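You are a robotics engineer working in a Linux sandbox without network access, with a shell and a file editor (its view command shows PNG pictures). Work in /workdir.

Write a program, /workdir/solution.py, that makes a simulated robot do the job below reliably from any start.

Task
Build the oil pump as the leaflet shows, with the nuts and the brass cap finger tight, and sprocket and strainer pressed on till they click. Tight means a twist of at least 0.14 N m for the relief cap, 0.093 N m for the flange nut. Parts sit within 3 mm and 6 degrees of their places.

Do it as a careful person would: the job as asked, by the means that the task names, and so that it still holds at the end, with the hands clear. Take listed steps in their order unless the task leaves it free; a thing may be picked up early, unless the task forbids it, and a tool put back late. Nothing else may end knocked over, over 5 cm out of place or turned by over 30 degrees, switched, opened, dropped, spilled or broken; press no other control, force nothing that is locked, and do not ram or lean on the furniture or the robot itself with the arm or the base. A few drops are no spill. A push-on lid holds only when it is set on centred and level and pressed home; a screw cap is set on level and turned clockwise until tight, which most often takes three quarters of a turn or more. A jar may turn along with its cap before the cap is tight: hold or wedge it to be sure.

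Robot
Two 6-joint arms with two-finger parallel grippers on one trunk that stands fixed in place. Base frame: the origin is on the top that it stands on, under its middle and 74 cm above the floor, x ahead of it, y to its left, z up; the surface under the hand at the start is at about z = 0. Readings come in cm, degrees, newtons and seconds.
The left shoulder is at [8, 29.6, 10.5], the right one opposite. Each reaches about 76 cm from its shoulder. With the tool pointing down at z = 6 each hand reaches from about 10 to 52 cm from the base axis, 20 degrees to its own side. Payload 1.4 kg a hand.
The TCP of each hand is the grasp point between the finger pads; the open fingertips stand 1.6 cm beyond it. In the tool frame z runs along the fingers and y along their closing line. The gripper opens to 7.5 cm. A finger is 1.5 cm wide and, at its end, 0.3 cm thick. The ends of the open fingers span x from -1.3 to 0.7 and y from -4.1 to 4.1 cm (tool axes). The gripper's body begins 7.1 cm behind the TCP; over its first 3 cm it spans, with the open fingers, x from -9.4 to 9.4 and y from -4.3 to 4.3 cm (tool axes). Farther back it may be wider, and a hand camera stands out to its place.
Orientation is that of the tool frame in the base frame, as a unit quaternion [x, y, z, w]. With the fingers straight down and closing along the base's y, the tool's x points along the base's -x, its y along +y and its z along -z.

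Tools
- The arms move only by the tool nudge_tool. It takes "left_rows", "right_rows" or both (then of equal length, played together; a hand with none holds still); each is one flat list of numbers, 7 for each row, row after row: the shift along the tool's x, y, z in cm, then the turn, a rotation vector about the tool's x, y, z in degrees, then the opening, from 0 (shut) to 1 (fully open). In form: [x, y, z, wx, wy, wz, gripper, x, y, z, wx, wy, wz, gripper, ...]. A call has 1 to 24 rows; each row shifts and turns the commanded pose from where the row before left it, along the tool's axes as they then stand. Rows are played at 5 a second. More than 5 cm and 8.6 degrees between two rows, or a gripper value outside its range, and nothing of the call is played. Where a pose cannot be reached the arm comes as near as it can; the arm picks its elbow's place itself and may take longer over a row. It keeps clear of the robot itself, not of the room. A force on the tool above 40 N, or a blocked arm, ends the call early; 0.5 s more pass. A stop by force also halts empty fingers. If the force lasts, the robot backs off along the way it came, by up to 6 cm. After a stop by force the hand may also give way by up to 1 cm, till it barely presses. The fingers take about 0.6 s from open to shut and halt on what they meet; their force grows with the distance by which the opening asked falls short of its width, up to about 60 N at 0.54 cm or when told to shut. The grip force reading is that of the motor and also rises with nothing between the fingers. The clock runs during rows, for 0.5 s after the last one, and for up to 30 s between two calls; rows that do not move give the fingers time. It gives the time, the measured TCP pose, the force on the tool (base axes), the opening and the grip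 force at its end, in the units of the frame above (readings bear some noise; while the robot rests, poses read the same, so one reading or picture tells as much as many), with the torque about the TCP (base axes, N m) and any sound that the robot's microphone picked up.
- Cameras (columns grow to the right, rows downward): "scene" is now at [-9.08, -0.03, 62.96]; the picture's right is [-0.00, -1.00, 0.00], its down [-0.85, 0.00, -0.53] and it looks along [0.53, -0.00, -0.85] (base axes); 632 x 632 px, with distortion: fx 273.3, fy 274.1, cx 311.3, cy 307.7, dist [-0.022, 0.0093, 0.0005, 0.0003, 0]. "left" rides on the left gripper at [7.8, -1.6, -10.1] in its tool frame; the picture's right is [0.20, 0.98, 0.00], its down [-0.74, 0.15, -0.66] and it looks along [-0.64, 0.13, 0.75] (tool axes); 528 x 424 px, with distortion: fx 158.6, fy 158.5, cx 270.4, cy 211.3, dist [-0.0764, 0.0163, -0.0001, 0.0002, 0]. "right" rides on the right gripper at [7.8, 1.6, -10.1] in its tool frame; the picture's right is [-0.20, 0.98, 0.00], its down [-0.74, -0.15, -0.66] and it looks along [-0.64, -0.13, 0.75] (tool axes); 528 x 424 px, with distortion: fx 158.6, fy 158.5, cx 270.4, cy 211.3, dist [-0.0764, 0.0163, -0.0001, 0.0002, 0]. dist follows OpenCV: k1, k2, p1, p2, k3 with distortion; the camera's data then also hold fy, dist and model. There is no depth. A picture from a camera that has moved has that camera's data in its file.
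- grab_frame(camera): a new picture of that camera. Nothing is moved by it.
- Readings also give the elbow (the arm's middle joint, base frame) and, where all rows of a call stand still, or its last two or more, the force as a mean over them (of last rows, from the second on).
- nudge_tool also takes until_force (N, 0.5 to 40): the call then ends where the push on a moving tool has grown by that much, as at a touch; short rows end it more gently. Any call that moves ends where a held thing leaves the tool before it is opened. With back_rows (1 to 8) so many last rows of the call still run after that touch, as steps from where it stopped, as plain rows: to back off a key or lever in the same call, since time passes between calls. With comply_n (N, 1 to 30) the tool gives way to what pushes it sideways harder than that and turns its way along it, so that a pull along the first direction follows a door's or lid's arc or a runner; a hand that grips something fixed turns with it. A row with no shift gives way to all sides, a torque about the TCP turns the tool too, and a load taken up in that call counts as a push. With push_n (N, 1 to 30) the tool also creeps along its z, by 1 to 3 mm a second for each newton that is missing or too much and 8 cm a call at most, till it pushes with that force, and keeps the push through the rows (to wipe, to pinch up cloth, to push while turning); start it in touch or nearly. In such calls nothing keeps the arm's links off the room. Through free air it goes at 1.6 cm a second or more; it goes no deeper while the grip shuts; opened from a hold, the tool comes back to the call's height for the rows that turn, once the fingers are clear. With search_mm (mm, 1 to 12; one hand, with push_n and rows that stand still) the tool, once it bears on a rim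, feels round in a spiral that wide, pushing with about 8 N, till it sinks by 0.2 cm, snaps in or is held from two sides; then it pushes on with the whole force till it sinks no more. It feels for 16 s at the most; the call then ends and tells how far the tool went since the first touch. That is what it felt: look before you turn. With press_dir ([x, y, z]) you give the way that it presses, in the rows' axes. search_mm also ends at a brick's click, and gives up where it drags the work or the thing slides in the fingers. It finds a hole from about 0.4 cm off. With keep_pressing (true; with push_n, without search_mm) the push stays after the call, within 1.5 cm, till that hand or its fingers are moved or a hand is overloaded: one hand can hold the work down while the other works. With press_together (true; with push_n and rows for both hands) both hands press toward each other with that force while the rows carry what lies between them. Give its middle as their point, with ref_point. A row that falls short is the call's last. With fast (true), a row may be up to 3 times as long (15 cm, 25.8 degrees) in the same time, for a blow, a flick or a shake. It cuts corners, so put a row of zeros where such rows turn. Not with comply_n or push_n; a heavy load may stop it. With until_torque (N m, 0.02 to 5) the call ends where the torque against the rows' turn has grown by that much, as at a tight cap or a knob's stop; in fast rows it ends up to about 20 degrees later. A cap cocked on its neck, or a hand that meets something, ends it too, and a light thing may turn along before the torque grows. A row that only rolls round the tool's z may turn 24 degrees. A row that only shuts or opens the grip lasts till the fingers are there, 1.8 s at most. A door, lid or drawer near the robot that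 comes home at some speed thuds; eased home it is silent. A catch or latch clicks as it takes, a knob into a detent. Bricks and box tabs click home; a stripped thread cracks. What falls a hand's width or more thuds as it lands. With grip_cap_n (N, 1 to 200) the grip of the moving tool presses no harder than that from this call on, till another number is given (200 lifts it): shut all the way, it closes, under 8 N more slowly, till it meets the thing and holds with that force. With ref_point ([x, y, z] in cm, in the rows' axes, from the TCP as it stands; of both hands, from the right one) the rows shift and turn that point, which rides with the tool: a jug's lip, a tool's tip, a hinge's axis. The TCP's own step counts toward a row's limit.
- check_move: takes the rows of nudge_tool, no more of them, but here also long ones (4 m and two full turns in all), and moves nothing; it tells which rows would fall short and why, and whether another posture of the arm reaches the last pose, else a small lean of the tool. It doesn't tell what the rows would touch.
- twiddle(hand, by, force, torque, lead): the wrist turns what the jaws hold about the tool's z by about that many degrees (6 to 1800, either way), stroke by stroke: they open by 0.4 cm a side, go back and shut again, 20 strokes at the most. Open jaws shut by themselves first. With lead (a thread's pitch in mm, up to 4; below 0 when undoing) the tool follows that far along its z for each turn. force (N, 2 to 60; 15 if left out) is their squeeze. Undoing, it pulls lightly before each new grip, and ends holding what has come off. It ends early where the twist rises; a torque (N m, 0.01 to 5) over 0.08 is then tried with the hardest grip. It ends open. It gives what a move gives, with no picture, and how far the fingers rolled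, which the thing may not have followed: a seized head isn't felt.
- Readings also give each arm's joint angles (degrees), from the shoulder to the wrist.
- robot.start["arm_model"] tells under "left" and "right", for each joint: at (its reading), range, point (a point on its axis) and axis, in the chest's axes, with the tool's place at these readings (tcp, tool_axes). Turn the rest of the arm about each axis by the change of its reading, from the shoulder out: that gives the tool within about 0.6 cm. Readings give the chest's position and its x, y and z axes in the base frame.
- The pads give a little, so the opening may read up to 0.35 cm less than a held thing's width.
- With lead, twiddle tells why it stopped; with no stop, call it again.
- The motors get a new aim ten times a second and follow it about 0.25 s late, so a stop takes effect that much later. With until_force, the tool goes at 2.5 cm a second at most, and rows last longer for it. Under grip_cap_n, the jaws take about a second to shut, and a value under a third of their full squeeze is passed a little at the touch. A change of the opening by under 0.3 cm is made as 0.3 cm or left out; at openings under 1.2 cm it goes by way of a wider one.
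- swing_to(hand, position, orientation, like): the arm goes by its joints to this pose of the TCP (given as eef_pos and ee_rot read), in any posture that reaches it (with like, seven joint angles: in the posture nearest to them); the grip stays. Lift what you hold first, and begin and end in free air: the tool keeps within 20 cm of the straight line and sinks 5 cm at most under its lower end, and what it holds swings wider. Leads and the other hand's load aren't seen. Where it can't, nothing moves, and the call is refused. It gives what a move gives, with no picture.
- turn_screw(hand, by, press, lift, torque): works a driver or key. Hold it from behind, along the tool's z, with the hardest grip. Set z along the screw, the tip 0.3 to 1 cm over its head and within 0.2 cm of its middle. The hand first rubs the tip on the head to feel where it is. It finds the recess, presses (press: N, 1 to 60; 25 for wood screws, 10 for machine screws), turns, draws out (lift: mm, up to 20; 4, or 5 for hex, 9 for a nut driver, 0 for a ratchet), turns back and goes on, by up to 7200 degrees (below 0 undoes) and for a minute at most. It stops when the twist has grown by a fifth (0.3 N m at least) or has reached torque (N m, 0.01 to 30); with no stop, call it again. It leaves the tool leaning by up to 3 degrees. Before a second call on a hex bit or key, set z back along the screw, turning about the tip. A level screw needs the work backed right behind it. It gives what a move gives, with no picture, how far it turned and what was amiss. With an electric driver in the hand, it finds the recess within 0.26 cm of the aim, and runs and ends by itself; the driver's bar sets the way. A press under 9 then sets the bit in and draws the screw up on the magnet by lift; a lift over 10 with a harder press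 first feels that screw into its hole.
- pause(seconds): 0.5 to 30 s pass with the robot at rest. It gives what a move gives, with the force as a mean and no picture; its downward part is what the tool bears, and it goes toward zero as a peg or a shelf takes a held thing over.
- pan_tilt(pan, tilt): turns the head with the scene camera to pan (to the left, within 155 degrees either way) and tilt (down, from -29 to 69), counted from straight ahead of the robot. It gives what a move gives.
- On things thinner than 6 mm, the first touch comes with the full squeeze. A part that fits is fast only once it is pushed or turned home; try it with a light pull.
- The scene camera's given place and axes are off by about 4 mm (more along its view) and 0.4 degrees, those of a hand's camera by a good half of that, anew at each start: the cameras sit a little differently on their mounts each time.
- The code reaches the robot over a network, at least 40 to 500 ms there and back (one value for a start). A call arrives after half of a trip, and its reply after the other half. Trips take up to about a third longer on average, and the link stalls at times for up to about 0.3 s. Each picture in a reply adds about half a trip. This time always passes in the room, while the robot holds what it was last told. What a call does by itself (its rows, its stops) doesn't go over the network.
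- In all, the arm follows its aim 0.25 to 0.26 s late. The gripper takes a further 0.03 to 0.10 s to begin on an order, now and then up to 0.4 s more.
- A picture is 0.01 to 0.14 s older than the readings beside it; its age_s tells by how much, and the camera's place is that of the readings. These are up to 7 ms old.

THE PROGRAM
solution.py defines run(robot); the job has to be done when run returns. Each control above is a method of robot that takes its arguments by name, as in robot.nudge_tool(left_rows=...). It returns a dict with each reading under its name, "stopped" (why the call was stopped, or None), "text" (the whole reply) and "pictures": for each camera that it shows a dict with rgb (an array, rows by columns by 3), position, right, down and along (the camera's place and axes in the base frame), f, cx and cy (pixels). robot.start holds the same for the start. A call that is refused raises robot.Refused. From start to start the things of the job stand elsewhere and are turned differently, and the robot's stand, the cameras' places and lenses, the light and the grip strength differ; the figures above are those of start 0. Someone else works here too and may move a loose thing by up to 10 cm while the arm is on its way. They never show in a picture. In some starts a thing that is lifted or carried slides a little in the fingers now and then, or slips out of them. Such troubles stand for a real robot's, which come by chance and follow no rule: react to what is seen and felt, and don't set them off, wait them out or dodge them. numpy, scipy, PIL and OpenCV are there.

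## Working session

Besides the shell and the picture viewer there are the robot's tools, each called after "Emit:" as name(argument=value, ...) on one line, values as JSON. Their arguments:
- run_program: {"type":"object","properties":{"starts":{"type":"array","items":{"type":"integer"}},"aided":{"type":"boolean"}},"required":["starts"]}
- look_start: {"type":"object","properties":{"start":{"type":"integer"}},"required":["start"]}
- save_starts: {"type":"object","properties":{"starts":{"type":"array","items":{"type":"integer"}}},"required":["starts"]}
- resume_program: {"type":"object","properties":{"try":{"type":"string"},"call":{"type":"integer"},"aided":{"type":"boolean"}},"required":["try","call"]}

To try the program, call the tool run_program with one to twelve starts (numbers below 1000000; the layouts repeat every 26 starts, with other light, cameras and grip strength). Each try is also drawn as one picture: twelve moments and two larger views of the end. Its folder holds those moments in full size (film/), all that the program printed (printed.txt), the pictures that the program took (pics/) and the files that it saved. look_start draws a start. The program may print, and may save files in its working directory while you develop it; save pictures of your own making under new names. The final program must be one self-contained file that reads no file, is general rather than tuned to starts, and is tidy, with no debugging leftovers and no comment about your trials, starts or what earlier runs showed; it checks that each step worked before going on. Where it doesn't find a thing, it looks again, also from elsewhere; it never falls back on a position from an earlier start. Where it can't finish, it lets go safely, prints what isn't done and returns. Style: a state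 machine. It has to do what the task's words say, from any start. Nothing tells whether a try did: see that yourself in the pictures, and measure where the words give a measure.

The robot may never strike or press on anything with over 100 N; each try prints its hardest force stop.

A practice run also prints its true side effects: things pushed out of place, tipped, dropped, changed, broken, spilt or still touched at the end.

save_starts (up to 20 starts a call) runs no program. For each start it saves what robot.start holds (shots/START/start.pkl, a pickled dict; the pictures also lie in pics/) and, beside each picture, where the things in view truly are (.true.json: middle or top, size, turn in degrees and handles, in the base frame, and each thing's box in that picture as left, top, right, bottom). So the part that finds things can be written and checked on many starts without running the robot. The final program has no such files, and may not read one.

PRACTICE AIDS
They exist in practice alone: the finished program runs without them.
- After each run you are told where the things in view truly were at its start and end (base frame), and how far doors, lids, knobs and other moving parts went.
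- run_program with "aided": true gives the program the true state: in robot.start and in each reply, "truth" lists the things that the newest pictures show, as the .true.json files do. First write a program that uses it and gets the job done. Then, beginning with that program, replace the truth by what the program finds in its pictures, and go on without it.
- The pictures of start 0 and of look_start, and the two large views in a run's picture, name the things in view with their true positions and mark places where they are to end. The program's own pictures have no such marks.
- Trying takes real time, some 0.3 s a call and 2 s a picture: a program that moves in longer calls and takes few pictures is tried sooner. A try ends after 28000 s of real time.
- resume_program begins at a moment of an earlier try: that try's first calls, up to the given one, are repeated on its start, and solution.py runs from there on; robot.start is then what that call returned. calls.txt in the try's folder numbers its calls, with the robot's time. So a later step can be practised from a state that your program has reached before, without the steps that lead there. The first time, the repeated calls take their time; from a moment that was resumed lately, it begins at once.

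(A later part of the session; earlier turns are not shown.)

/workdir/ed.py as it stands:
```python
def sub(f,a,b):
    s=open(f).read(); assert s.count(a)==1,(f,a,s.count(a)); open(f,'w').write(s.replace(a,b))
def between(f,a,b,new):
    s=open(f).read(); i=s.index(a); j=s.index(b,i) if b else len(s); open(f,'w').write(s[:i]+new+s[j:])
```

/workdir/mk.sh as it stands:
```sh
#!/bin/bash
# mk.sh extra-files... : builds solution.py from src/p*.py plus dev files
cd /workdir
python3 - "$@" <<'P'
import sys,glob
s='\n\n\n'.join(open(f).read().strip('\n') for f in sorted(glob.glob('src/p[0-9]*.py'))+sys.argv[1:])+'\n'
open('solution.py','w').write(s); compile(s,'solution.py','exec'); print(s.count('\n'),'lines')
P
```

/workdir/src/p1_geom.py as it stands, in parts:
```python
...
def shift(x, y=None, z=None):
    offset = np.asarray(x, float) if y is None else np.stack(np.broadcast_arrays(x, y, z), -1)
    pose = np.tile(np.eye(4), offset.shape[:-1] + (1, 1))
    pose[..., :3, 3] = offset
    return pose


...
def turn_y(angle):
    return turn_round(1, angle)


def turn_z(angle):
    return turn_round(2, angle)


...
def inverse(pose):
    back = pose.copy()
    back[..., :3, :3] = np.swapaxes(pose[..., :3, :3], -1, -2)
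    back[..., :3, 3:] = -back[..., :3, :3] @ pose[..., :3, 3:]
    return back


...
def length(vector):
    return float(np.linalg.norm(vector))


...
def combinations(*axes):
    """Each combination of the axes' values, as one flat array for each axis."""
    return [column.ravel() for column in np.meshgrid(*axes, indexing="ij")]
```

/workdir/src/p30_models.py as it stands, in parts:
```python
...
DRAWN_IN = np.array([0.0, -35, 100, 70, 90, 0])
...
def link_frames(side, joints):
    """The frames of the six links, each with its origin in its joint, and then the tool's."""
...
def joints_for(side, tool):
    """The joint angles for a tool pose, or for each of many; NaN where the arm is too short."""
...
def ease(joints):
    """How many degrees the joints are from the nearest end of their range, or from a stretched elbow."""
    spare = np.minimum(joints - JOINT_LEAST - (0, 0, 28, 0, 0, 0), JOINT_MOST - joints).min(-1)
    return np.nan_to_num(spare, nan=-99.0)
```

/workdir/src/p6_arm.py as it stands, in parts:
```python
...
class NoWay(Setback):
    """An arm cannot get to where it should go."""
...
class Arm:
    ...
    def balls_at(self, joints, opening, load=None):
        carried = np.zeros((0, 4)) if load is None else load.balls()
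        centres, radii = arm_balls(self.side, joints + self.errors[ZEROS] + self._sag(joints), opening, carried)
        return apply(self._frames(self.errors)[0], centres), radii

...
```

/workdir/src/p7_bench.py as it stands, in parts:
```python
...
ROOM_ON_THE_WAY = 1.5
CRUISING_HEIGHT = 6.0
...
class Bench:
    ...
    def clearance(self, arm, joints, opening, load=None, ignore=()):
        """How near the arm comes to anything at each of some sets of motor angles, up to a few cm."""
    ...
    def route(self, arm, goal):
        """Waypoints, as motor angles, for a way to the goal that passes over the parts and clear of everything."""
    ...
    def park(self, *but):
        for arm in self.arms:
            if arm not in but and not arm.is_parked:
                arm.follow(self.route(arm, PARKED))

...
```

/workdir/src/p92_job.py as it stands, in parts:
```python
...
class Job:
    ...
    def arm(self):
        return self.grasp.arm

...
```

```bash
cd /workdir; cat src/p91_hands.py src/p92_job.py
```

```text
# ---------------------------------------------------------------------------
# Handling: taking, setting down, setting in, pressing and screwing
# ---------------------------------------------------------------------------

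HOVER = 0.3
GUIDED_DEPTH, HEIGHT_TOLERANCE = 0.25, 0.22
FEELING_FORCE = 12.0
RUNNING_SQUEEZE, RUNNING_TORQUE, FULL_SQUEEZE = 25, 0.15, 60
# Shifts (cm) and turns with which a part that does not go in is tried again.
PECKS = ((0, 0, 0), (0, 0, 1), (0.15, 0, -1), (-0.08, 0.13, 2), (-0.08, -0.13, 0.5),
         (0.15, 0.26, 0), (-0.3, 0, 0), (0.15, -0.26, 0))


class Fitter:
    def __init__(self, bench, lookout):
        self.bench, self.lookout = bench, lookout

    def take(self, thing, grasp):
        """Goes in to a part with two looks on the way, grips it and lifts it."""
        arm, kind, others = grasp.arm, thing.kind, self.bench.shapes(thing)
        arm.opening = grasp.opening
        self.bench.travel(arm, backed_off(thing.pose @ grasp.tool))
        far, pivot = arm.look(), resting_pivot(*thing.shape)
        doubt = resting_doubt(kind, thing.pose, 0.3, 3) + np.diag(np.diag(arm.doubt_about(pivot)) * (0, 0, 1, 1, 1, 0))
        found = best_fit(thing.solid, [thing.pose], far, doubt, pivot, others)
        if found.support < CHANCE_SUPPORT + 0.03:
            raise Setback(f"the {kind.name} is no longer where it was seen")
        arm.move(backed_off(found.pose @ grasp.tool, 1.2), pace=1.5)
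        thing.pose = fit(thing.solid, found.pose, [far, arm.look()], doubt + covariance((0, 0, 0.12, 0, 0, 0)),
                         pivot, others, (3, 2, 1.5, 1.5)).pose
        arm.move(thing.pose @ grasp.tool, pace=1)
        arm.settle(thing.pose @ grasp.tool, 0.07, 3)
        arm.set_opening(0, grip_cap_n=kind.squeeze)
        if not -0.32 < arm.width - grasp.width < 0.15:
            raise Setback(f"the grip on the {kind.name} reads {arm.width} cm instead of {grasp.width} cm")
        pads = pad_point(0.25)
        slip = apply(inverse(arm.pose) @ thing.pose @ grasp.tool, pads) - pads
        thing.pose = shift(slip * (1, 0, 1)) @ inverse(grasp.tool)
        self.bench.loose.remove(thing)
        arm.load = thing
        arm.move(shift(0, 0, 2) @ arm.goal, pace=1)

    def look_at_load(self, arm, view):
        """Finds how the part sits in the fingers, where it may have slid."""
        if arm.width < 0.25:
            raise Setback(f"the {arm.load.kind.name} has slipped out")
        tool = view.pose @ inverse(arm.mount)
        solid, pose, pads = arm.load.solid, tool @ arm.load.pose, tool @ shift(pad_point(0.25))
        spin, others = 1.0 if arm.load.kind.period else 0.3, self.bench.shapes()
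        kept = fit(solid, pose, [view], (0.1, 0.03, 0.07, 0.3, 1, spin), pads, others, (3, 2, 1.5, 1.5))
        slid = best_fit(solid, [pose], view, (0.25, 0.03, 0.25, 0.5, 5, 2 * spin), pads, others, 1500)
        found = slid if slid.support > max(kept.support + 0.08, 0.45) else kept
        arm.load.pose = inverse(tool) @ found.pose

    def bring(self, arm, pose):
        """Brings the part in the hand to a pose nearby."""
        tool = pose @ inverse(arm.load.pose)
        arm.move(tool, pace=1.5)
        arm.settle(tool, point=arm.load.pose[:3, 3])

    def lower(self, arm, pose, lag=0.9):
        """Lets the part in the hand down, straight through a pose, till the hand trails its goal by lag."""
        for _ in range(14):
            trailing = arm.pose[2, 3] - arm.goal[2, 3]
            if trailing > lag:
                return
            miss = pose[:3, 3] - arm.load_pose[:3, 3]
            in_the_air = trailing < lag / 2 and miss[2] < 0.1
            arm.move(shift(*miss[:2] * in_the_air / 2, -lag / 2) @ arm.goal)
        raise Setback(f"the {arm.load.kind.name} met nothing on its way down")

    def push(self, arm, step, limit):
        """Bears down on the part, harder whenever it does not give, up to a limit or till it clicks."""
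        force = 5.0
        for _ in range(25):
            before = arm.pose[2, 3]
            arm.bear_down(arm.load.pose[:3, 3], force)
            force += 3 * (before - arm.pose[2, 3] < 0.2)
            if force > limit or (step.clicks and arm.heard_click):
                break
        arm.bear_down(arm.load.pose[:3, 3], 2)

    def seen_height(self, arm):
        """How high the part's foot is, going by a picture of it and the pump body, since the arm bends under load."""
        view, body = arm.look(), self.bench.body
        found = fit(BODY, body.pose, [view], (0.15, 0.15, 0.15, 0.6, 0.6, 0.6), shift(arm.pose[:3, 3]),
                    self.bench.shapes(body) + [(arm.load.solid, arm.load_pose)], (5, 4, 3, 2, 1.5, 1.5))
        if found.support > 0.45 and found.count > 40:
            view.pose = body.pose @ inverse(found.pose) @ view.pose
        self.look_at_load(arm, view)
        return (view.pose @ inverse(arm.mount) @ arm.load.pose)[2, 3]

    def let_go(self, arm, thing, width):
        """Opens the hand as far as there is room and draws it back."""
        opening = free_opening(self.bench, arm, arm.pose, width, thing) or width + 0.6
        arm.load = None
        arm.set_opening(min(opening, width + 1.2))
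        self.draw_back(arm)

    def draw_back(self, arm, rise=STAND_OFF):
        """Takes the hand away along its fingers, or else upward, as far as the arm allows."""
        for share in (1, 0.6, 0.3):
            for pose in (backed_off(arm.goal, rise * share), shift(0, 0, rise * share) @ arm.goal)[bool(arm.load):]:
                if ease(arm.joints_at(pose)) > 0:
                    return arm.move(pose, pace=1)

    def set_down(self, grasp):
        """Lays the part in the hand on the bench: as planned or, if it has slid too far for that, as it hangs."""
        arm, thing, pose = grasp.arm, grasp.arm.load, grasp.target
        joints = arm.joints_at(pose @ inverse(thing.pose))
        if not (ease(joints) > 2 and self.bench.clearance(arm, joints, grasp.width)[0] > -0.1):
            pose = pose @ grasp.tool @ thing.pose
            pose = shift(0, 0, -apply(pose, thing.solid.corners)[:, 2].min()) @ pose
        self.bench.travel(arm, shift(0, 0, 1.0) @ pose @ inverse(thing.pose))
        self.look_at_load(arm, arm.look())
        self.bring(arm, shift(0, 0, HOVER) @ pose)
        self.lower(arm, pose, 0.6)
        arm.relax()
        thing.pose = pose
        self.bench.loose.append(thing)
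        self.let_go(arm, thing, arm.width)

    def set_in(self, arm, step, seat):
        """Sets the part in the hand onto its seat."""
        def above(height):
            return shift(0, 0, height - step.home) @ seat

        self.bench.travel(arm, above(step.clear + 0.8) @ inverse(arm.load.pose))
        self.look_at_load(arm, self.lookout.look(arm))
        arm.heard_click = False
        if step.clear > step.mouth:
            self.bring(arm, above(step.clear + HOVER))
        for tries, (x, y, spin) in enumerate(PECKS):
            mouth = shift(x, y, 0) @ above(step.mouth) @ turn_z(spin * (8 if step.kind is SHORT else 0.5))
            self.bring(arm, shift(0, 0, HOVER) @ mouth)
            self.look_at_load(arm, self.lookout.look(arm))
            arm.settle(shift(0, 0, HOVER) @ mouth @ inverse(arm.load.pose), point=arm.load.pose[:3, 3])
            self.lower(arm, mouth)
            height = self.seen_height(arm)
            for guided in (False, True):
                if height > step.rest + HEIGHT_TOLERANCE / 2 and (height < step.mouth - GUIDED_DEPTH) == guided:
                    self.push(arm, step, step.force if guided else min(step.force, FEELING_FORCE + 2 * tries))
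                    height = self.seen_height(arm)
            if height < step.rest + HEIGHT_TOLERANCE:
                return
        raise Setback(f"the {step.kind.name} does not go in")

    def see_seated(self, arm, thing):
        """The fit of a part on its seat, seen from where the hand is, or None if it does not show."""
        doubt = (0.05, 0.05, 0.25, 0.5, 0.5, min(thing.kind.period / 5, 3 if thing.kind is LID else 15) + 0.01)
        view = self.lookout.look(arm)
        found = best_fit(thing.solid, [thing.pose], view, doubt, others=self.bench.shapes(thing), tries=1500)
        return found if found.support > 0.45 and found.count > 25 else None

    def screw(self, step, thing, seat):
        """Runs a part down its thread, stroke by stroke, and tightens it. Gives the grasp that did it."""
        grasp, least, most = choose_turning(self.bench, thing, seat)
        arm, sweep = grasp.arm, min((most - least - 10) // 60 * 60, 180)
        first, last = (least + most + sweep) / 2, (least + most - sweep) / 2

        def tool(heading, rise):
            return shift(0, 0, rise) @ seat @ turn_z(heading) @ grasp.tool

        def swing(start, end, rise, pace, **options):
            arm.move(*tool(np.linspace(start, end, int(abs(end - start) / pace) + 2)[1:], rise), **options)

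        def look():
            seen = straying(thing.pose, (self.see_seated(arm, thing) or thing).pose)
            thing.pose = thing.pose @ shift(0, 0, seen[2]) @ turn_z(seen[5] * (abs(seen[5]) > 10))

        def on_flats():
            return first + 5 - (first + 5 - bearing((inverse(seat) @ thing.pose)[:3, 0])) % 60

        arm.opening, slowly = grasp.opening, False
        self.bench.travel(arm, tool(on_flats(), TURNING_STAND_OFF))
        look()
        arm.move(tool(on_flats(), TURNING_STAND_OFF))
        for stroke in range(int(12 * 360 / sweep)):
            start, rise = on_flats(), max(thing.pose[2, 3] - step.home, 0.0)
            arm.move(tool(start, rise), pace=1)
            arm.settle(tool(start, rise), 0.12, 2)
            arm.set_opening(0, grip_cap_n=FULL_SQUEEZE if slowly else RUNNING_SQUEEZE)
            if not 0.85 * grasp.width < arm.width < 1.35 * grasp.width:
                raise Setback(f"the {step.kind.name} is not on its thread")
            try:
                if slowly:
                    swing(start, last, rise - 0.1, 4, until_torque=step.torque)
                else:
                    swing(start, last, rise - 0.3, 22, fast=True, until_torque=RUNNING_TORQUE)
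                slowly |= rise < step.pitch / 4
            except Tightened:
                if slowly:
                    thing.pose = shift(0, 0, rise) @ seat @ turn_z(straying(tool(0, 0), arm.pose)[5])
                    self.let_go(arm, thing, grasp.opening - 0.6)
                    return grasp
                slowly = True
            end = last + wrap(difference(tool(last, 0), arm.pose)[5] - 90) + 90
            thing.pose = shift(0, 0, rise - step.pitch * (start - end) / 360) @ seat @ turn_z(end)
            arm.opening = grasp.opening
            arm.move(tool(end, rise), tool(end, rise))
            swing(end, on_flats(), rise, 22, fast=True)
            if slowly or stroke % 2:
                look()
        raise Setback(f"the {step.kind.name} does not get tight")
# ---------------------------------------------------------------------------
# The state machine
# ---------------------------------------------------------------------------

SETBACKS_ALLOWED = 9


class State(Enum):
    GET_READY = auto()
    SEARCH = auto()
    INSPECT = auto()
    TAKE = auto()
    SET_DOWN = auto()
    SET_IN = auto()
    PRESS = auto()
    LET_GO = auto()
    SCREW = auto()
    CHECK = auto()
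    RECOVER = auto()
    FINISH = auto()
    DONE = auto()


class Job:
    """Each state has a method of its name that does its work and gives the next state."""

    def __init__(self, robot):
        readings = dict(robot.start)
        self.robot = robot
        self.bench = Bench([Arm(robot, readings, name) for name in SIDE])
        self.lookout = Lookout(robot, self.bench)
        self.fitter = Fitter(self.bench, self.lookout)
        self.to_do = list(STEPS)
        self.thing = self.grasp = self.taken_from = None
        self.setbacks = 0

    def run(self):
        state = State.GET_READY
        while state is not State.DONE and self.setbacks < 2 * SETBACKS_ALLOWED:
            try:
                state = getattr(self, state.name.lower())()
            except (Setback, self.robot.Refused, np.linalg.LinAlgError, cv2.error) as trouble:
                print(f"Setback in {state.name}: {trouble}")
                self.setbacks += 1
                state = State.RECOVER
        print("Not done: " + ", ".join(step.kind.name for step in self.to_do) if self.to_do else "The pump is built.")

    @property
    def step(self):
        return self.to_do[0]

    @property
    def arm(self):
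        return self.grasp.arm

    def seats(self):
        """The poses in which the step's part may end."""
        body, headings = self.bench.body.pose, np.array(ALL_ROUND)
        if self.step.kind is LID:
            headings = np.zeros(1)
        elif self.step.kind is SHORT:
            mate = next(thing for thing in self.bench.fixed if thing.kind is LONG)
            headings = np.arange(SHORT.period / 2, 360, SHORT.period) - bearing((inverse(body) @ mate.pose)[:3, 0])
        return body @ shift(*self.step.place, self.step.home) @ turn_z(headings)

    def plan(self, things, arms):
        """One of the things with a grasp that takes it to its seat, or else to a better place on the bench."""
        for choose, thing in itertools.product((choose_grasp, choose_relay), things):
            grasp = thing.kind is self.step.kind and choose(self.bench, thing, self.seats(),
                                                            self.step.clear + 0.8 - self.step.home, arms)
            if grasp:
                return thing, grasp
        return None, None

    def get_ready(self):
        for arm in self.bench.arms:
            heading = turn_z(arm.joints[0] * arm.side)
            over_bench = shift(*arm_root(arm.side)[:2], 13) @ heading @ shift(17, 0, 0) @ turn_y(5) @ POINTING_DOWN
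            arm.follow([joints_for(arm.side, over_bench)])
            arm.find_camera()
            arm.follow([np.r_[arm.aim[0], DRAWN_IN[1:]], PARKED])
        self.lookout.find_fixtures()
        for arm in self.bench.arms:
            self.lookout.walk_round_body(arm)
        return State.SEARCH

    def search(self):
        if self.lookout.missing([self.step.kind]):
            self.lookout.search([step.kind for step in self.to_do])
        if self.lookout.missing([self.step.kind]):
            self.setbacks += SETBACKS_ALLOWED // 3
            raise Setback(f"the {self.step.kind.name} is not to be found")
        return State.INSPECT

    def inspect(self):
        things = sorted((thing for thing in self.bench.loose if thing.kind is self.step.kind),
                        key=lambda thing: -thing.support)
        thing, grasp = self.plan(things, self.bench.arms)
        arm, parts = self.lookout.inspect((thing or things[0]).middle, [grasp.arm] if grasp else self.bench.arms)
        self.thing, self.grasp = self.plan(parts, [arm])
        if self.grasp is None:
            raise Setback(f"there is no {self.step.kind.name} to be gripped where it was seen")
        return State.TAKE

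    def take(self):
        self.taken_from = self.thing.pose
        self.fitter.take(self.thing, self.grasp)
        for_seat = length(self.grasp.target[:3, 3] - self.seats()[0, :3, 3]) < 0.1
        return State.SET_IN if for_seat else State.SET_DOWN

    def set_down(self):
        self.fitter.set_down(self.grasp)
        self.setbacks += 1
        return State.SEARCH if self.setbacks <= SETBACKS_ALLOWED else State.FINISH

    def set_in(self):
        self.fitter.set_in(self.arm, self.step, self.grasp.target)
        return State.PRESS if self.step.clicks else State.LET_GO

    def press(self):
        if not self.arm.heard_click:
            self.fitter.push(self.arm, self.step, self.step.force)
        if not self.arm.heard_click:
            raise Setback(f"the {self.step.kind.name} did not click")
        return State.LET_GO

    def let_go(self):
        self.arm.relax()
        left = straying(self.grasp.target, self.arm.load_pose)
        self.thing.pose = self.grasp.target @ shift(0, 0, max(left[2], 0)) @ turn_z(left[5])
        self.bench.fixed.append(self.thing)
        self.fitter.let_go(self.arm, self.thing, self.grasp.width)
        return State.SCREW if self.step.pitch else State.CHECK

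    def screw(self):
        self.grasp = self.fitter.screw(self.step, self.thing, self.grasp.target)
        return State.CHECK

    def check(self):
        found = self.fitter.see_seated(self.arm, self.thing)
        if found and found.pose[2, 3] > self.step.home + HEIGHT_TOLERANCE:
            print("HIGH", self.step.kind.name, found.pose[2, 3])
        self.thing.pose = self.grasp.target @ turn_z(straying(self.grasp.target, (found or self.thing).pose)[5])
        self.to_do.pop(0)
        self.thing, self.setbacks = None, 0
        return State.SEARCH if self.to_do else State.FINISH

    def recover(self):
        if self.bench.body is None:
            return State.GET_READY if self.setbacks < 3 else State.DONE
        for arm in self.bench.arms:
            if not arm.is_parked:
                arm.relax()
                if arm.load is None or arm.width < 0.25:
                    arm.load = None
                    arm.set_opening(arm.width + 1.0)
                self.fitter.draw_back(arm)
            if arm.load:
                self.grasp.target = self.taken_from
                return State.SET_DOWN
        if not self.to_do or self.setbacks > SETBACKS_ALLOWED:
            return State.FINISH
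        if self.thing in self.bench.fixed:
            return State.SCREW if self.step.pitch else State.CHECK
        return State.SEARCH

    def finish(self):
        self.bench.park()
        return State.DONE


def run(robot):
    Job(robot).run()
```

```bash
cd /workdir; cat dev/trace.py dev/fake.py tmp/r.py
```

```text
import pickle as _pickle, time as _time, traceback as _tb
np.set_printoptions(suppress=True, linewidth=200)
_TR = open('trace.txt', 'w')
def _f(x):
    if isinstance(x, (np.ndarray, float, np.floating)): return np.round(np.asarray(x, float), 2).tolist()
    return x
def P(*a): print(f'[{len(REC.log)-1} {REC.t:.0f}]', *map(_f, a), flush=True, file=_TR)
class Recorder:
    def __init__(s, robot):
        s.r = robot; s.start = robot.start; s.Refused = robot.Refused; s.log = []; s.t = 0; s.truth = []; globals()['REC'] = s; s.keep('start', {}, robot.start)
    def keep(s, name, kw, o):
        pics = {c: {k: v for k, v in p.items() if k != 'rgb'} for c, p in (o.get('pictures') or {}).items()}
        s.log.append((name, kw, {k: v for k, v in o.items() if k != 'pictures'}, pics))
        s.t = o.get('t', s.t)
        if 'truth' in o: s.truth = o['truth']
        if o.get('heard'): P('HEARD', o['heard'])
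        if o.get('stopped') and 'torque grew' not in o['stopped']: P('STOP', o['stopped'][:110])
        for k in o:
            if 'out of reach' in k: P('SHORT', k[:5], o[k], o[k.split()[0]+'_joint angles'])
        return o
    def __getattr__(s, name):
        def call(**kw):
            try: o = getattr(s.r, name)(**kw)
            except s.Refused as e:
                s.log.append((name, kw, {'refused': str(e)}, {})); P('REFUSED', name, str(e)[:150]); raise
            return s.keep(name, kw, o)
        return call
def _wrap(cls, name, after=None, before=None):
    old = getattr(cls, name)
    def new(*a, **k):
        pre = before(*a, **k) if before else None
        r = old(*a, **k)
        if after: after(r, pre, *a, **k)
        return r
    setattr(cls, name, new)
def _tru(kind, near):
    ts = [t for t in REC.truth if t['name'] == kind.name]
    if not ts: return ''
    t = min(ts, key=lambda t: length(np.subtract(t['centre'], near))); return ('T', t['centre'], t['yaw'], t['tilt'])
def _state(name):
    old = getattr(Job, name)
    def new(j):
        P('==', name.upper(), j.step.kind.name if j.to_do else '')
        try: r = old(j)
        except Exception as e:
            P('!! SETBACK', type(e).__name__, str(e)[:150], [f'{x.name}:{x.lineno}' for x in _tb.extract_tb(e.__traceback__) if x.name != 'new'][1:]); raise
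        if name == 'inspect':
            g = j.grasp; P('  grasp', g.arm.name, 'lean', float(180-tilt_of(g.tool)), 'w', g.width, g.opening, 'merit', g.merit, 'q', g.arm.joints_at(j.thing.pose @ g.tool).round(), g.arm.joints_at(g.target @ g.tool).round(), 'to', g.target[:3, 3])
        if name == 'get_ready': P('  body', j.bench.body.pose[:2, 3], bearing(j.bench.body.pose[:3, 0]), [a.errors[:11].round(1).tolist() for a in j.bench.arms])
        return r
    setattr(Job, name, new)
for _s in State:
    if _s is not State.DONE: _state(_s.name.lower())
_FITS = []
_fit0 = fit
def fit(*a, **k):
    r = _fit0(*a, **k); _FITS.append(round(r.support, 2)); return r
def _F(arm): return np.r_[arm.readings[arm.name+'_contact_force'], arm.readings[arm.name+'_ft_torque'][2]]
_mark = lambda *a, **k: len(_FITS)
_wrap(Lookout, 'inspect', lambda r, _, s, p, arms: P('  inspect', p[:2].round(), r[0] and r[0].name, [(t.kind.name, _f(t.middle), round(float(tilt_of(t.pose))), round(t.support, 2)) for t in r[1]]))
_wrap(Arm, 'take_bearings', lambda r, pre, a, *x: (not r or length(difference(pre[0], a.pose)[:3]) > .15) and P('   bearings', r, _FITS[pre[1]:], difference(pre[0], a.pose)), lambda a, *x: (a.pose, _mark()))
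_wrap(Fitter, 'take', lambda r, pre, s, t, g: P('  took', _FITS[pre:], g.arm.width, 'slip', (t.pose @ g.tool)[:3, 3]), _mark)
_wrap(Fitter, 'look_at_load', lambda r, pre, s, a, v: P('   inhand', _FITS[pre[1]:], a.width, straying(shift(pad_point(.25)), a.load.pose @ inverse(pre[0]) @ shift(pad_point(.25)))), lambda s, a, v: (a.load.pose, _mark()))
_wrap(Fitter, 'lower', lambda r, pre, s, a, p, *x: P('   lowered', pre, '->', difference(p, a.load_pose), _F(a)), lambda s, a, p, *x: difference(p, a.load_pose)[:3])
_wrap(Fitter, 'seen_height', lambda r, _, s, a: P('   height', r, a.load_pose[2, 3], _tru(a.load.kind, a.pose[:3, 3])))
_wrap(Arm, 'bear_down', lambda r, _, a, p, F: P('    bear', F, a.load_pose[2, 3] if a.load else a.pose[2, 3], _F(a)))
_wrap(Fitter, 'see_seated', lambda r, pre, s, a, t: P('   seated', _FITS[pre:][-2:], r and (r.count, _f(r.pose[2, 3]), _f(straying(t.pose, r.pose))), _tru(t.kind, t.middle)), _mark)
_mv0 = Arm.move
def _mv(a, *p, **k):
    if 'until_torque' not in k: return _mv0(a, *p, **k)
    w, f0, T, st = a.width, _F(a)[3], a.pose, 'STOP'
    try: _mv0(a, *p, **k); st = ''
    finally: P('   stroke', 'fast' if 'fast' in k else 'slow', st, round(difference(T, a.pose)[5]), 'w', w, a.width, 'tq', f0, _F(a), difference(a.goal, a.pose)[:3])
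Arm.move = _mv
def run(robot):
    robot = Recorder(robot); t0 = _time.time()
    try:
        globals()['JOB'] = Job(robot); JOB.run()
    except Exception: P(_tb.format_exc()); raise
    finally:
        _pickle.dump(robot.log, open('log.pkl', 'wb')); P('END', _time.time()-t0, _time.process_time())
"""Offline run of the state machine with an ideal robot and perfect sight: tests planning and routes."""
import sys,os; os.environ['OMP_NUM_THREADS']=os.environ['OPENBLAS_NUM_THREADS']='1'; sys.path.insert(0,'/workdir')
import lib,time,traceback
from lib import *
KN={k.name:k for k in KINDS}
def layout(s):
    f=f'tmp/layout{s}.pkl'
    if not os.path.exists(f):
        V=views(survey_run(s));v=View(V[10][1]);o=V[10][2]
        for h in SIDE:
            a=Arm(None,o,h); v.leave_out(*a.balls_at(a.joints,7.5))
        B=find_body(v);L=find_leaflet(v,B);tr=[]
        for t in all_truth(survey_run(s)):
            if t['name'] in KN and sum(u['name']==t['name'] for u in tr)<(3 if 'nut' in t['name'] else 1): tr.append(t)
        pickle.dump((B,L,tr),open(f,'wb'))
    return pickle.load(open(f,'rb'))
def true_thing(t,rng):
    k=KN[t['name']]; tilt=t['tilt'] if t['tilt']>5 else 0
    T=turn_z(t['yaw'] if not tilt else rng.uniform(0,360))@turn_y(tilt)@turn_z(k.period/2*(tilt>0))@shift(-k.solid.middle)
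    return Thing(k.solid,shift(*t['centre'][:2],-apply(T,k.solid.corners)[:,2].min())@T,k)
class Robot:
    class Refused(Exception): pass
    def __init__(s,n): s.start=pickle.load(open(f'shots/{n}/start.pkl','rb'))
ROWS=[0]
def play(a,path,options): a.aim=path[-1]; a.q=path[-1]; ROWS[0]+=len(path)+2
Arm._play=play
j0=Arm.joints.fget
Arm.joints=property(lambda a: a.q if hasattr(a,'q') else j0(a))
Arm.width=property(lambda a: a.opening if a.opening else getattr(a,'w',0))
def one(arg):
    s,seed,mod=arg; rng=np.random.default_rng(seed*100+s); B,L,tr=layout(s); out=[]; lib.print=lambda *a: out.append(' '.join(map(str,a)))
    job=Job(Robot(s)); b=job.bench; t0=time.time(); ROWS[0]=0
    for a in b.arms: a.errors[:11]+=rng.normal(size=11)*ERROR_SPREAD[:11]*(seed>0)
    def ready(j):
        for a in b.arms: a.aim=a.q=PARKED
        b.body=Thing(BODY,B); b.fixed+=[b.body,Thing(LEAFLET,L),*(Thing(r,B@p) for r,p in RACKS)]; b.bounds.append(Thing(BACK_WALL,B))
        for t in tr:
            for i in range(200):
                u=dict(t)
                if mod: u['centre']=np.array(t['centre'])+rng.normal(size=3)*5
                if mod==2 and t['name'].split()[-1] in ('gear','piston','spring','cap') and rng.random()<.4: u['tilt']=rng.choice([x for x in KN[t['name']].tilts if 0<x<180])
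                th=true_thing(u,rng)
                if b.room_at(th.balls()[:,:3]).min()>(1 if mod else 0) and b.in_workplace(th.middle) and (not mod or (min(length(th.middle-arm_root(x)) for x in (1,-1))<62 and apply(inverse(L),th.middle)[1]<5)): break
            b.loose.append(th)
        for a in b.arms:
            eyes=[]
            while len(eyes)<3 and job.lookout.face(b.body.middle,[a],eyes): eyes.append((a.pose@a.mount)[:3,3])
            d=[round(length(e-b.body.middle)) for e in eyes]
            if len(d)<3 or max(d)>25: out.append(f'{a.name} body views {d}')
        for th in list(b.loose): insp_(job.lookout,th.middle,b.arms)
        job.to_do=[st for i,st in enumerate(STEPS) if sum(x.kind is st.kind for x in STEPS[:i+1])<=sum(t.kind is st.kind for t in b.loose) and not (st.kind is SHORT and not any(t.kind is LONG for t in b.loose))]
        return State.SEARCH
    def insp_(l,place,arms):
        arm=l.face(place,arms)
        if not arm: out.append(f'no view {place.round()}'); return None,[]
        l.face(place,[arm],[(arm.pose@arm.mount)[:3,3]])
        return arm,[t for t in b.loose if length(t.middle-place)<2]
    def take(f,t,g):
        a=g.arm;a.opening=g.opening;b.travel(a,backed_off(t.pose@g.tool));a.move(t.pose@g.tool);a.w=g.width;a.opening=0
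        if g.merit<-3 or g.target[2,3]<.1 or length(g.target[:2,3]-B[:2,3])>8: out.append(f"{t.kind.name.split()[-2 if 'gear' in t.kind.name else -1]} {t.middle[:2].round()} tilt {tilt_of(t.pose):.0f} {a.name[0]} m{g.merit:.1f} {'RELAY' if length(g.target[:2,3]-B[:2,3])>8 else ''}")
        t.pose=inverse(g.tool);b.loose.remove(t);a.load=t;a.move(shift(0,0,2)@a.goal)
    def set_in(f,a,st,seat):
        b.travel(a,shift(0,0,st.clear+.8-st.home)@seat@inverse(a.load.pose));a.move(shift(0,0,st.rest-st.home)@seat@inverse(a.load.pose));a.heard_click=True
    def screw(f,st,t,seat):
        g,lo,hi=choose_turning(b,t,seat);a=g.arm;a.opening=g.opening;lean=180-tilt_of(g.tool)
        if hi-lo<130 or lean>16: out.append(f'screw span {hi-lo} lean {lean:.0f}')
        b.travel(a,shift(0,0,3)@seat@turn_z(hi-5)@g.tool);a.move(*(seat@turn_z(np.linspace(hi-5,lo+5,12))@g.tool));t.pose=seat;f.let_go(a,t,g.opening-.6);return g
    Job.get_ready=ready;Lookout.inspect=insp_;Lookout.search=lambda *a:None;Fitter.take=take;Fitter.set_in=set_in;Fitter.screw=screw
    Fitter.see_seated=lambda f,a,t,*x: Fit(t.pose,1,100,None);Fitter.look_at_load=lambda *a:None;Arm.look=lambda a:None;Fitter.lower=lambda f,a,p,*x:a.move(p@inverse(a.load.pose))
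    rec=Job.recover
    def recover(j):
        ts=[t for t in b.loose if j.to_do and t.kind is j.step.kind]
        if ts: out[-1]+=f' {ts[0].middle[:2].round()} tilt {tilt_of(ts[0].pose):.0f} room {b.room_at(ts[0].balls()[:,:3],ts[0]).min():.1f}'
        for a in b.arms: a.load=None;a.aim=a.q=PARKED
        if j.to_do and j.to_do.pop(0).kind is LONG: b.fixed.append(Thing(LONG_GEAR,B@shift(-1.6,0,1.2),LONG))
        j.setbacks=0
        return State.SEARCH if j.to_do else State.DONE
    Job.recover=recover
    try: job.run()
    except Exception: out.append(traceback.format_exc())
    Job.recover=rec
    return f'{s}/{seed} B{B[:2,3].round()} n{len(tr)} {time.time()-t0:.0f}s {ROWS[0]//5}s: '+' | '.join(o for o in out if o!='The pump is built.').replace('Setback in ','!').replace('to be gripped where it was seen','')
if __name__=='__main__':
    from multiprocessing import Pool
    seed,mod=int(sys.argv[1]),int(sys.argv[2]); ss=[int(x) for x in sys.argv[3:]] or range(26)
    for r in Pool(2).imap(one,[(s,seed,mod) for s in ss]): print(r,flush=True)
import sys; sys.path.insert(0,'/workdir/dev'); sys.path.insert(0,'/workdir')
from fake import *
old=Bench.route
def why(b,a,q,op):
    c,r=a.balls_at(q,op,a.load);o=[]
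    for t in b.fixed+b.loose+b.feet+b.bounds:
        d=(t.solid.distance(apply(inverse(t.pose),c))-r)[4:];o.append((round(d.min(),2),[k for k,v in vars(lib).items() if v is t.solid][0],int(d.argmin())+4))
    return b.clearance(a,q,op,a.load).round(2),min(o),len(c)
def route(b,a,g):
    try: return old(b,a,g)
    except NoWay:
        op=a.width if a.load else max(a.width,a.opening)
        for q in (a.aim,g):
            T=a.pose_at(q); print(q.round(),T[:3,3].round(),why(b,a,q,op),[ (b.clearance(a,np.nan_to_num(a.joints_at(shift(0,0,h)@T)),op,a.load).round(2)[0], round(ease(a.joints_at(shift(0,0,h)@T)))) for h in (1,2,4,8)])
        raise
Bench.route=route
for s in map(int,sys.argv[3:]): one((s,int(sys.argv[1]),int(sys.argv[2])));print()
```

```bash
cd /workdir; cp -r src bak/src_0800; cat > tmp/e.py <<'E'
from ed import *
between('src/p7_bench.py','    def route(self','    def park(','''    def route(self, arm, goal):
        """Waypoints, as motor angles, for a way to the goal that passes over the parts and clear of everything."""
        ends, opening = np.array([arm.aim, goal]), arm.width if arm.load else max(arm.width, arm.opening)
        room_at_ends = self.clearance(arm, ends, opening, arm.load)
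        tools = link_frames(arm.side, ends)[6]
        centres, radii = arm.balls_at(ends, opening, arm.load)
        climbs = np.maximum(CRUISING_HEIGHT - (centres[..., 2] - radii).min(1), 0)

        def is_clear(a, b, widening=0.1):
            path = np.linspace(a, b, int(np.abs(b - a) @ (1, 1, 1, 0.5, 0.4, 0.3) / 2.5) + 3)
            away = np.abs(path[:, None] - ends).max(-1)
            needed = np.minimum((room_at_ends - 0.15 + widening * away).min(1), ROOM_ON_THE_WAY)
            return np.all(self.clearance(arm, path, opening, arm.load) >= needed)

        @lru_cache
        def above(end, rise):
            """The nearest posture above an end that has room all round and a clear way to it, or else the end."""
            frame = shift(tools[end, :3, 3]) @ turn_z(arm.side * ends[end, 0])
            out, aside, lean = combinations((0, -2, -5, -9, -14, 3, 7), (0, -3, 3, -7, 7), (0, 10, -10, 20, 35))
            poses = frame @ shift(out, aside, climbs[end] + rise) @ turn_y(-lean) @ inverse(frame) @ tools[end]
            postures = joints_for(arm.side, poses[np.argsort(np.hypot(out, aside) + np.abs(lean) / 8)])
            postures = postures[ease(postures) > min(0, ease(ends[end]) - 1)]
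            postures = postures[self.clearance(arm, postures, opening, arm.load) > ROOM_ON_THE_WAY][:25]
            return next((joints for widening in (0.1, 0.025, 0) for joints in postures
                         if is_clear(ends[end], joints, widening)), ends[end])

        for share, rise in itertools.product((0, 0.3, 0.6, 1.0), (0, 3, 7, 12)):
            first, last = above(0, rise), above(1, rise)
            inner = [joints + share * np.r_[0, (DRAWN_IN - joints)[1:5], 0] for joints in (first, last)]
            for way in ([first, np.mean(inner, 0), last], [first, *inner, last]) if share else ([first, last],):
                if all(is_clear(a, b) for a, b in zip(way, way[1:])):
                    return [b for a, b in zip([ends[0], *way], way) if min(length(b - a), length(b - goal)) > 0.1] + [goal]
        raise NoWay(f"the {arm.name} arm has no free way")

''')
E
python3 tmp/e.py 2>&1 || PYTHONPATH=. python3 tmp/e.py; time python3 dev/fake.py 0 0
```

```text
0/0 B[38. -5.] n11 20s 322s: !SET_IN: the right arm has no free way | cover [38. 17.] tilt 0 r m-6.3 
1/0 B[48. 15.] n11 21s 277s: screw span 105 lean 15 | screw span 110 lean 15 | !INSPECT: there is no oil strainer  [60. 10.] tilt 76 room 0.1
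2/0 B[42.  7.] n11 18s 323s: 
3/0 B[34. -1.] n11 24s 348s: 
4/0 B[38. 34.] n11 20s 295s: right body views [23, 23, 30] | strainer [53. 40.] tilt 76 l m-3.0 
5/0 B[39.  5.] n11 21s 306s: 
6/0 B[40. -5.] n11 20s 311s: 
7/0 B[ 39. -15.] n11 22s 249s: cover [51. 28.] tilt 0 l m4.1 RELAY | cover [30. 40.] tilt 0 l m4.6 RELAY | cover [30. 40.] tilt 0 l m4.6 RELAY | cover [30. 40.] tilt 0 l m4.6 RELAY | cover [30. 40.] tilt 0 l m4.6 RELAY | cover [30. 40.] tilt 0 l m4.6 RELAY | cover [30. 40.] tilt 0 l m4.6 RELAY | cover [30. 40.] tilt 0 l m4.6 RELAY | cover [30. 40.] tilt 0 l m4.6 RELAY | cover [30. 40.] tilt 0 l m4.6 RELAY | Not done: pump cover, flange nut, flange nut, flange nut, relief piston, relief spring, relief cap, drive sprocket, oil strainer
8/0 B[39.  5.] n11 19s 316s: 
9/0 B[39. -6.] n11 21s 300s: 
10/0 B[39. -5.] n11 20s 302s: shaft [36. 22.] tilt 90 l m-4.7 
11/0 B[25. 41.] n11 24s 305s: right body views [30, 40, 30]
12/0 B[38.  5.] n11 23s 319s: 
13/0 B[29. 40.] n11 19s 329s: right body views [30, 40, 40]
14/0 B[34. 35.] n11 18s 321s: right body views [23, 30, 30] | strainer [14. 21.] tilt 76 l m-4.1 
15/0 B[38. 35.] n11 19s 300s: right body views [23, 30, 23] | strainer [ 9. 56.] tilt 76 l m-3.2 
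16/0 B[39. -6.] n11 16s 312s: 
17/0 B[38.  5.] n11 17s 321s: cover [19.  9.] tilt 0 l m-5.8 
18/0 B[39. 39.] n11 20s 306s: right body views [30, 30, 30] | shaft [36. 60.] tilt 90 l m-3.6 RELAY | cover [53. 58.] tilt 0 l m-4.2  | !INSPECT: there is no flange nut  [41. 19.] tilt 0 room -0.1 | strainer [26. 39.] tilt 76 l m-3.4 
19/0 B[40. 41.] n11 20s 289s: right body views [30, 40, 30] | !INSPECT: there is no drive sprocket  [59. 73.] tilt 0 room 9.3
20/0 B[39.  5.] n11 24s 298s: 
21/0 B[35. 35.] n11 20s 341s: right body views [23, 30, 30] | strainer [15. 24.] tilt 76 l m-5.4 RELAY
22/0 B[41. 15.] n11 21s 330s: strainer [60. 12.] tilt 76 l m-3.9 RELAY
23/0 B[ 38. -15.] n11 27s 245s: cover [27. 32.] tilt 0 l m4.0 RELAY | cover [30. 32.] tilt 0 l m4.5 RELAY | cover [30. 32.] tilt 0 l m4.5 RELAY | cover [30. 32.] tilt 0 l m4.5 RELAY | cover [30. 32.] tilt 0 l m4.5 RELAY | cover [30. 32.] tilt 0 l m4.5 RELAY | cover [30. 32.] tilt 0 l m4.5 RELAY | cover [30. 32.] tilt 0 l m4.5 RELAY | cover [30. 32.] tilt 0 l m4.5 RELAY | cover [30. 32.] tilt 0 l m4.5 RELAY | Not done: pump cover, flange nut, flange nut, flange nut, relief piston, relief spring, relief cap, drive sprocket, oil strainer
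24/0 B[ 45. -11.] n11 16s 301s: screw span 110 lean 15
25/0 B[38.  5.] n11 23s 318s: !INSPECT: there is no pump cover  [72.  8.] tilt 0 room 5.8
real	4m38.038s
user	8m49.135s
sys	0m0.501s
```

```bash
cd /workdir; python3 tmp/r.py 0 0 0; ./mk.sh dev/trace.py
```

```text
[ 83.  49.  48.  55. 102.  23.] [14. 24.  7.] (array([-0.26]), (np.float64(0.74), 'ARM_FOOT', 36), 145) [(np.float64(-0.69), 15), (np.float64(-0.99), 11), (np.float64(-1.16), 0), (np.float64(-2.92), -99)]
[40. 12. 97. 41. 87. -4.] [37. -4. 11.] (array([1.67]), (np.float64(1.67), 'BODY', 116), 145) [(np.float64(2.01), 45), (np.float64(2.35), 42), (np.float64(3.0), 38), (np.float64(3.0), 28)]

2103 lines
```

Emit:
run_program(starts=[2,6,9,13], aided=true)

```text
start 2: the program ran to its end; ended at 1294 s after 953 calls; force stops 0; side effects: none; picture: runs/019_start2/film.png
truly, at the start (base frame, cm): long shaft gear middle [62.7, 13.5, 3.7], turned 51.0 degrees; short shaft gear middle [49.8, -3.2, 2.4], turned 22.0 degrees; pump cover middle [47.6, 28.7, 1.1], turned -80.0 degrees; relief piston middle [21.0, -8.7, 2.1], turned -157.0 degrees; relief spring middle [26.2, 8.7, 1.3], turned -29.0 degrees; flange nut middle [11.2, -11.7, 0.6], turned -165.0 degrees; flange nut middle [33.1, -20.1, 0.6], turned 93.0 degrees; flange nut middle [36.5, -13.1, 0.6], turned 10.0 degrees; relief cap middle [34.4, -2.5, 1.5], turned -142.0 degrees; drive sprocket middle [25.9, 17.4, 0.7], turned 150.0 degrees; oil strainer middle [55.6, 43.4, 1.6], turned 58.0 degrees; leaflet middle [63.0, -14.5, 13.3], turned -131.0 degrees; engine oil bottle middle [23.3, -58.7, 10.2], turned -134.0 degrees
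truly, at the end (base frame, cm): short shaft gear middle [40.6, 6.7, 3.8], turned 138.0 degrees; pump cover middle [42.4, 8.5, 5.9], turned -135.0 degrees; flange nut middle [45.4, 11.5, 6.2], turned -97.0 degrees; flange nut middle [42.5, 3.6, 6.2], turned 93.0 degrees; flange nut middle [37.5, 8.6, 6.2], turned -30.0 degrees; relief cap middle [36.6, 2.7, 6.3], turned -166.0 degrees; drive sprocket middle [42.8, 8.9, 7.8], turned 164.0 degrees; oil strainer middle [47.7, 5.2, 7.0], turned 123.0 degrees; engine oil bottle middle [23.3, -58.7, 10.2], turned -134.0 degrees; leaflet middle [63.0, -14.5, 13.3], turned -131.0 degrees
The pump is built.

start 6: the program ran to its end; ended at 1246 s after 926 calls; force stops 0; side effects: none; picture: runs/019_start6/film.png
truly, at the start (base frame, cm): long shaft gear middle [30.1, 34.1, 3.7], turned -143.0 degrees; short shaft gear middle [40.3, 10.0, 2.4], turned 151.0 degrees; pump cover middle [28.6, 12.8, 1.1], turned -113.0 degrees; relief piston middle [48.2, -38.5, 2.1], turned -7.0 degrees; relief spring middle [21.1, -17.7, 1.3], turned 42.0 degrees; flange nut middle [27.0, -8.5, 0.6], turned 60.0 degrees; flange nut middle [29.4, -16.4, 0.6], turned -111.0 degrees; flange nut middle [26.2, -1.2, 0.6], turned -133.0 degrees; relief cap middle [47.9, -21.4, 1.5], turned -79.0 degrees; drive sprocket middle [52.2, 17.2, 0.7], turned -87.0 degrees; oil strainer middle [52.5, -1.6, 1.6], turned 178.0 degrees; leaflet middle [70.1, -1.1, 13.3], turned -91.0 degrees; white grease can middle [73.0, 57.0, 9.7], turned -89.0 degrees; white grease can cap middle [73.0, 57.0, 18.7], turned -89.0 degrees
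truly, at the end (base frame, cm): long shaft gear middle [39.0, -3.4, 4.9], turned 150.0 degrees; short shaft gear middle [39.0, -6.6, 3.6], turned 120.0 degrees; pump cover middle [39.0, -4.0, 5.9], turned -90.0 degrees; relief spring middle [46.4, -25.2, 0.6], turned -122.0 degrees; flange nut middle [39.0, 0.2, 6.2], turned 81.0 degrees; flange nut middle [35.5, -7.4, 6.2], turned -103.0 degrees; flange nut middle [42.5, -7.4, 6.2], turned -160.0 degrees; relief cap middle [54.9, 3.9, 1.4], turned -38.0 degrees; drive sprocket middle [52.2, 17.2, 0.7], turned -87.0 degrees; oil strainer middle [48.1, 12.3, 1.6], turned -167.0 degrees
Setback in TAKE: the grip on the short shaft gear reads 2.23 cm instead of 1.4 cm
Setback in TAKE: the grip on the flange nut reads 1.6 cm instead of 1.29 cm
Setback in SCREW: the relief cap is not on its thread
Setback in SCREW: the relief cap is not on its thread
Setback in SCREW: the relief cap is not on its thread
Setback in SCREW: the relief cap is not on its thread
Setback in SCREW: the relief cap is not on its thread
Setback in SCREW: the relief cap is not on its thread
Setback in SCREW: the relief cap is not on its thread
Setback in SCREW: the relief cap is not on its thread
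Setback in SCREW: the relief cap is not on its thread
Setback in SCREW: the relief cap is not on its thread
Not done: relief cap, drive sprocket, oil strainer

start 9: the program ran to its end; ended at 1217 s after 735 calls; force stops 0; side effects: none; picture: runs/019_start9/film.png
truly, at the start (base frame, cm): long shaft gear middle [27.4, -9.5, 3.7], turned 69.0 degrees; short shaft gear middle [25.7, 4.1, 2.4], turned 139.0 degrees; pump cover middle [51.6, 10.8, 1.1], turned -1.0 degrees; relief piston middle [50.8, -37.9, 2.1], turned -83.0 degrees; relief spring middle [53.8, -22.4, 1.3], turned 45.0 degrees; flange nut middle [38.7, 9.7, 0.6], turned -137.0 degrees; flange nut middle [16.5, -17.0, 0.6], turned -81.0 degrees; flange nut middle [26.6, -2.8, 0.6], turned -14.0 degrees; relief cap middle [34.0, -19.0, 1.5], turned 154.0 degrees; drive sprocket middle [26.5, 29.0, 0.7], turned -145.0 degrees; oil strainer middle [37.3, 22.2, 2.5], turned 172.0 degrees; leaflet middle [68.7, -6.5, 13.3], turned -89.0 degrees; white grease can middle [73.0, 57.0, 9.7], turned -89.0 degrees; white grease can cap middle [73.0, 57.0, 18.7], turned -89.0 degrees
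truly, at the end (base frame, cm): long shaft gear middle [39.0, -3.4, 4.9], turned 58.0 degrees; short shaft gear middle [29.2, 2.7, 1.8], turned 64.0 degrees; pump cover middle [51.6, 10.8, 1.1], turned -1.0 degrees; relief piston middle [50.8, -37.9, 2.1], turned -83.0 degrees; relief spring middle [53.8, -22.4, 1.3], turned 45.0 degrees; flange nut middle [38.7, 9.7, 0.6], turned -137.0 degrees; flange nut middle [16.5, -17.0, 0.6], turned -81.0 degrees; flange nut middle [26.6, -2.8, 0.6], turned -14.0 degrees; relief cap middle [34.0, -19.0, 1.5], turned 154.0 degrees; drive sprocket middle [26.5, 29.0, 0.7], turned -145.0 degrees; oil strainer middle [37.3, 22.2, 2.5], turned 172.0 degrees
Setback in SEARCH: the long shaft gear is not to be found
Setback in TAKE: the grip on the long shaft gear reads 2.23 cm instead of 1.4 cm
Setback in SET_IN: the right arm: stopped in row 4 (right hand): the held thing left the tool; the commanded pose is now the measured one
Setback in INSPECT: there is no short shaft gear to be gripped where it was seen
Setback in INSPECT: there is no short shaft gear to be gripped where it was seen
Setback in SEARCH: the short shaft gear is not to be found
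Setback in SEARCH: the short shaft gear is not to be found
Not done: short shaft gear, pump cover, flange nut, flange nut, flange nut, relief piston, relief spring, relief cap, drive sprocket, oil strainer

start 13: the program ran to its end; ended at 1141 s after 830 calls; force stops 0; side effects: none; picture: runs/019_start13/film.png
truly, at the start (base frame, cm): long shaft gear middle [24.5, 80.4, 3.7], turned 78.0 degrees; pump cover middle [10.9, 49.8, 1.1], turned 39.0 degrees; relief piston middle [4.7, 16.4, 2.1], turned 151.0 degrees; relief spring middle [16.2, 13.7, 1.3], turned 177.0 degrees; flange nut middle [17.9, 29.1, 0.6], turned 14.0 degrees; flange nut middle [26.2, 14.2, 0.6], turned 108.0 degrees; flange nut middle [24.9, 6.0, 0.6], turned 101.0 degrees; relief cap middle [20.1, 0.5, 1.5], turned -42.0 degrees; drive sprocket middle [21.9, 69.6, 0.7], turned -104.0 degrees; oil strainer middle [9.2, 64.2, 1.6], turned 35.0 degrees; leaflet middle [49.8, 50.4, 13.3], turned -77.0 degrees; engine oil bottle middle [63.0, -20.0, 10.2], turned -89.0 degrees
truly, at the end (base frame, cm): long shaft gear middle [29.0, 41.6, 4.9], turned 33.0 degrees; pump cover middle [29.0, 41.0, 5.9], turned -90.0 degrees; flange nut middle [25.5, 37.6, 6.2], turned 135.0 degrees; flange nut middle [32.5, 37.6, 6.2], turned 137.0 degrees; relief cap middle [29.0, 32.8, 6.3], turned -9.0 degrees; drive sprocket middle [29.0, 41.6, 7.8], turned -150.0 degrees; oil strainer middle [35.0, 42.4, 7.0], turned -90.0 degrees; leaflet middle [49.8, 50.4, 13.3], turned -77.0 degrees; engine oil bottle middle [63.0, -20.0, 10.2], turned -89.0 degrees
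Setback in TAKE: the left arm: a move fell short
The pump is built.
```

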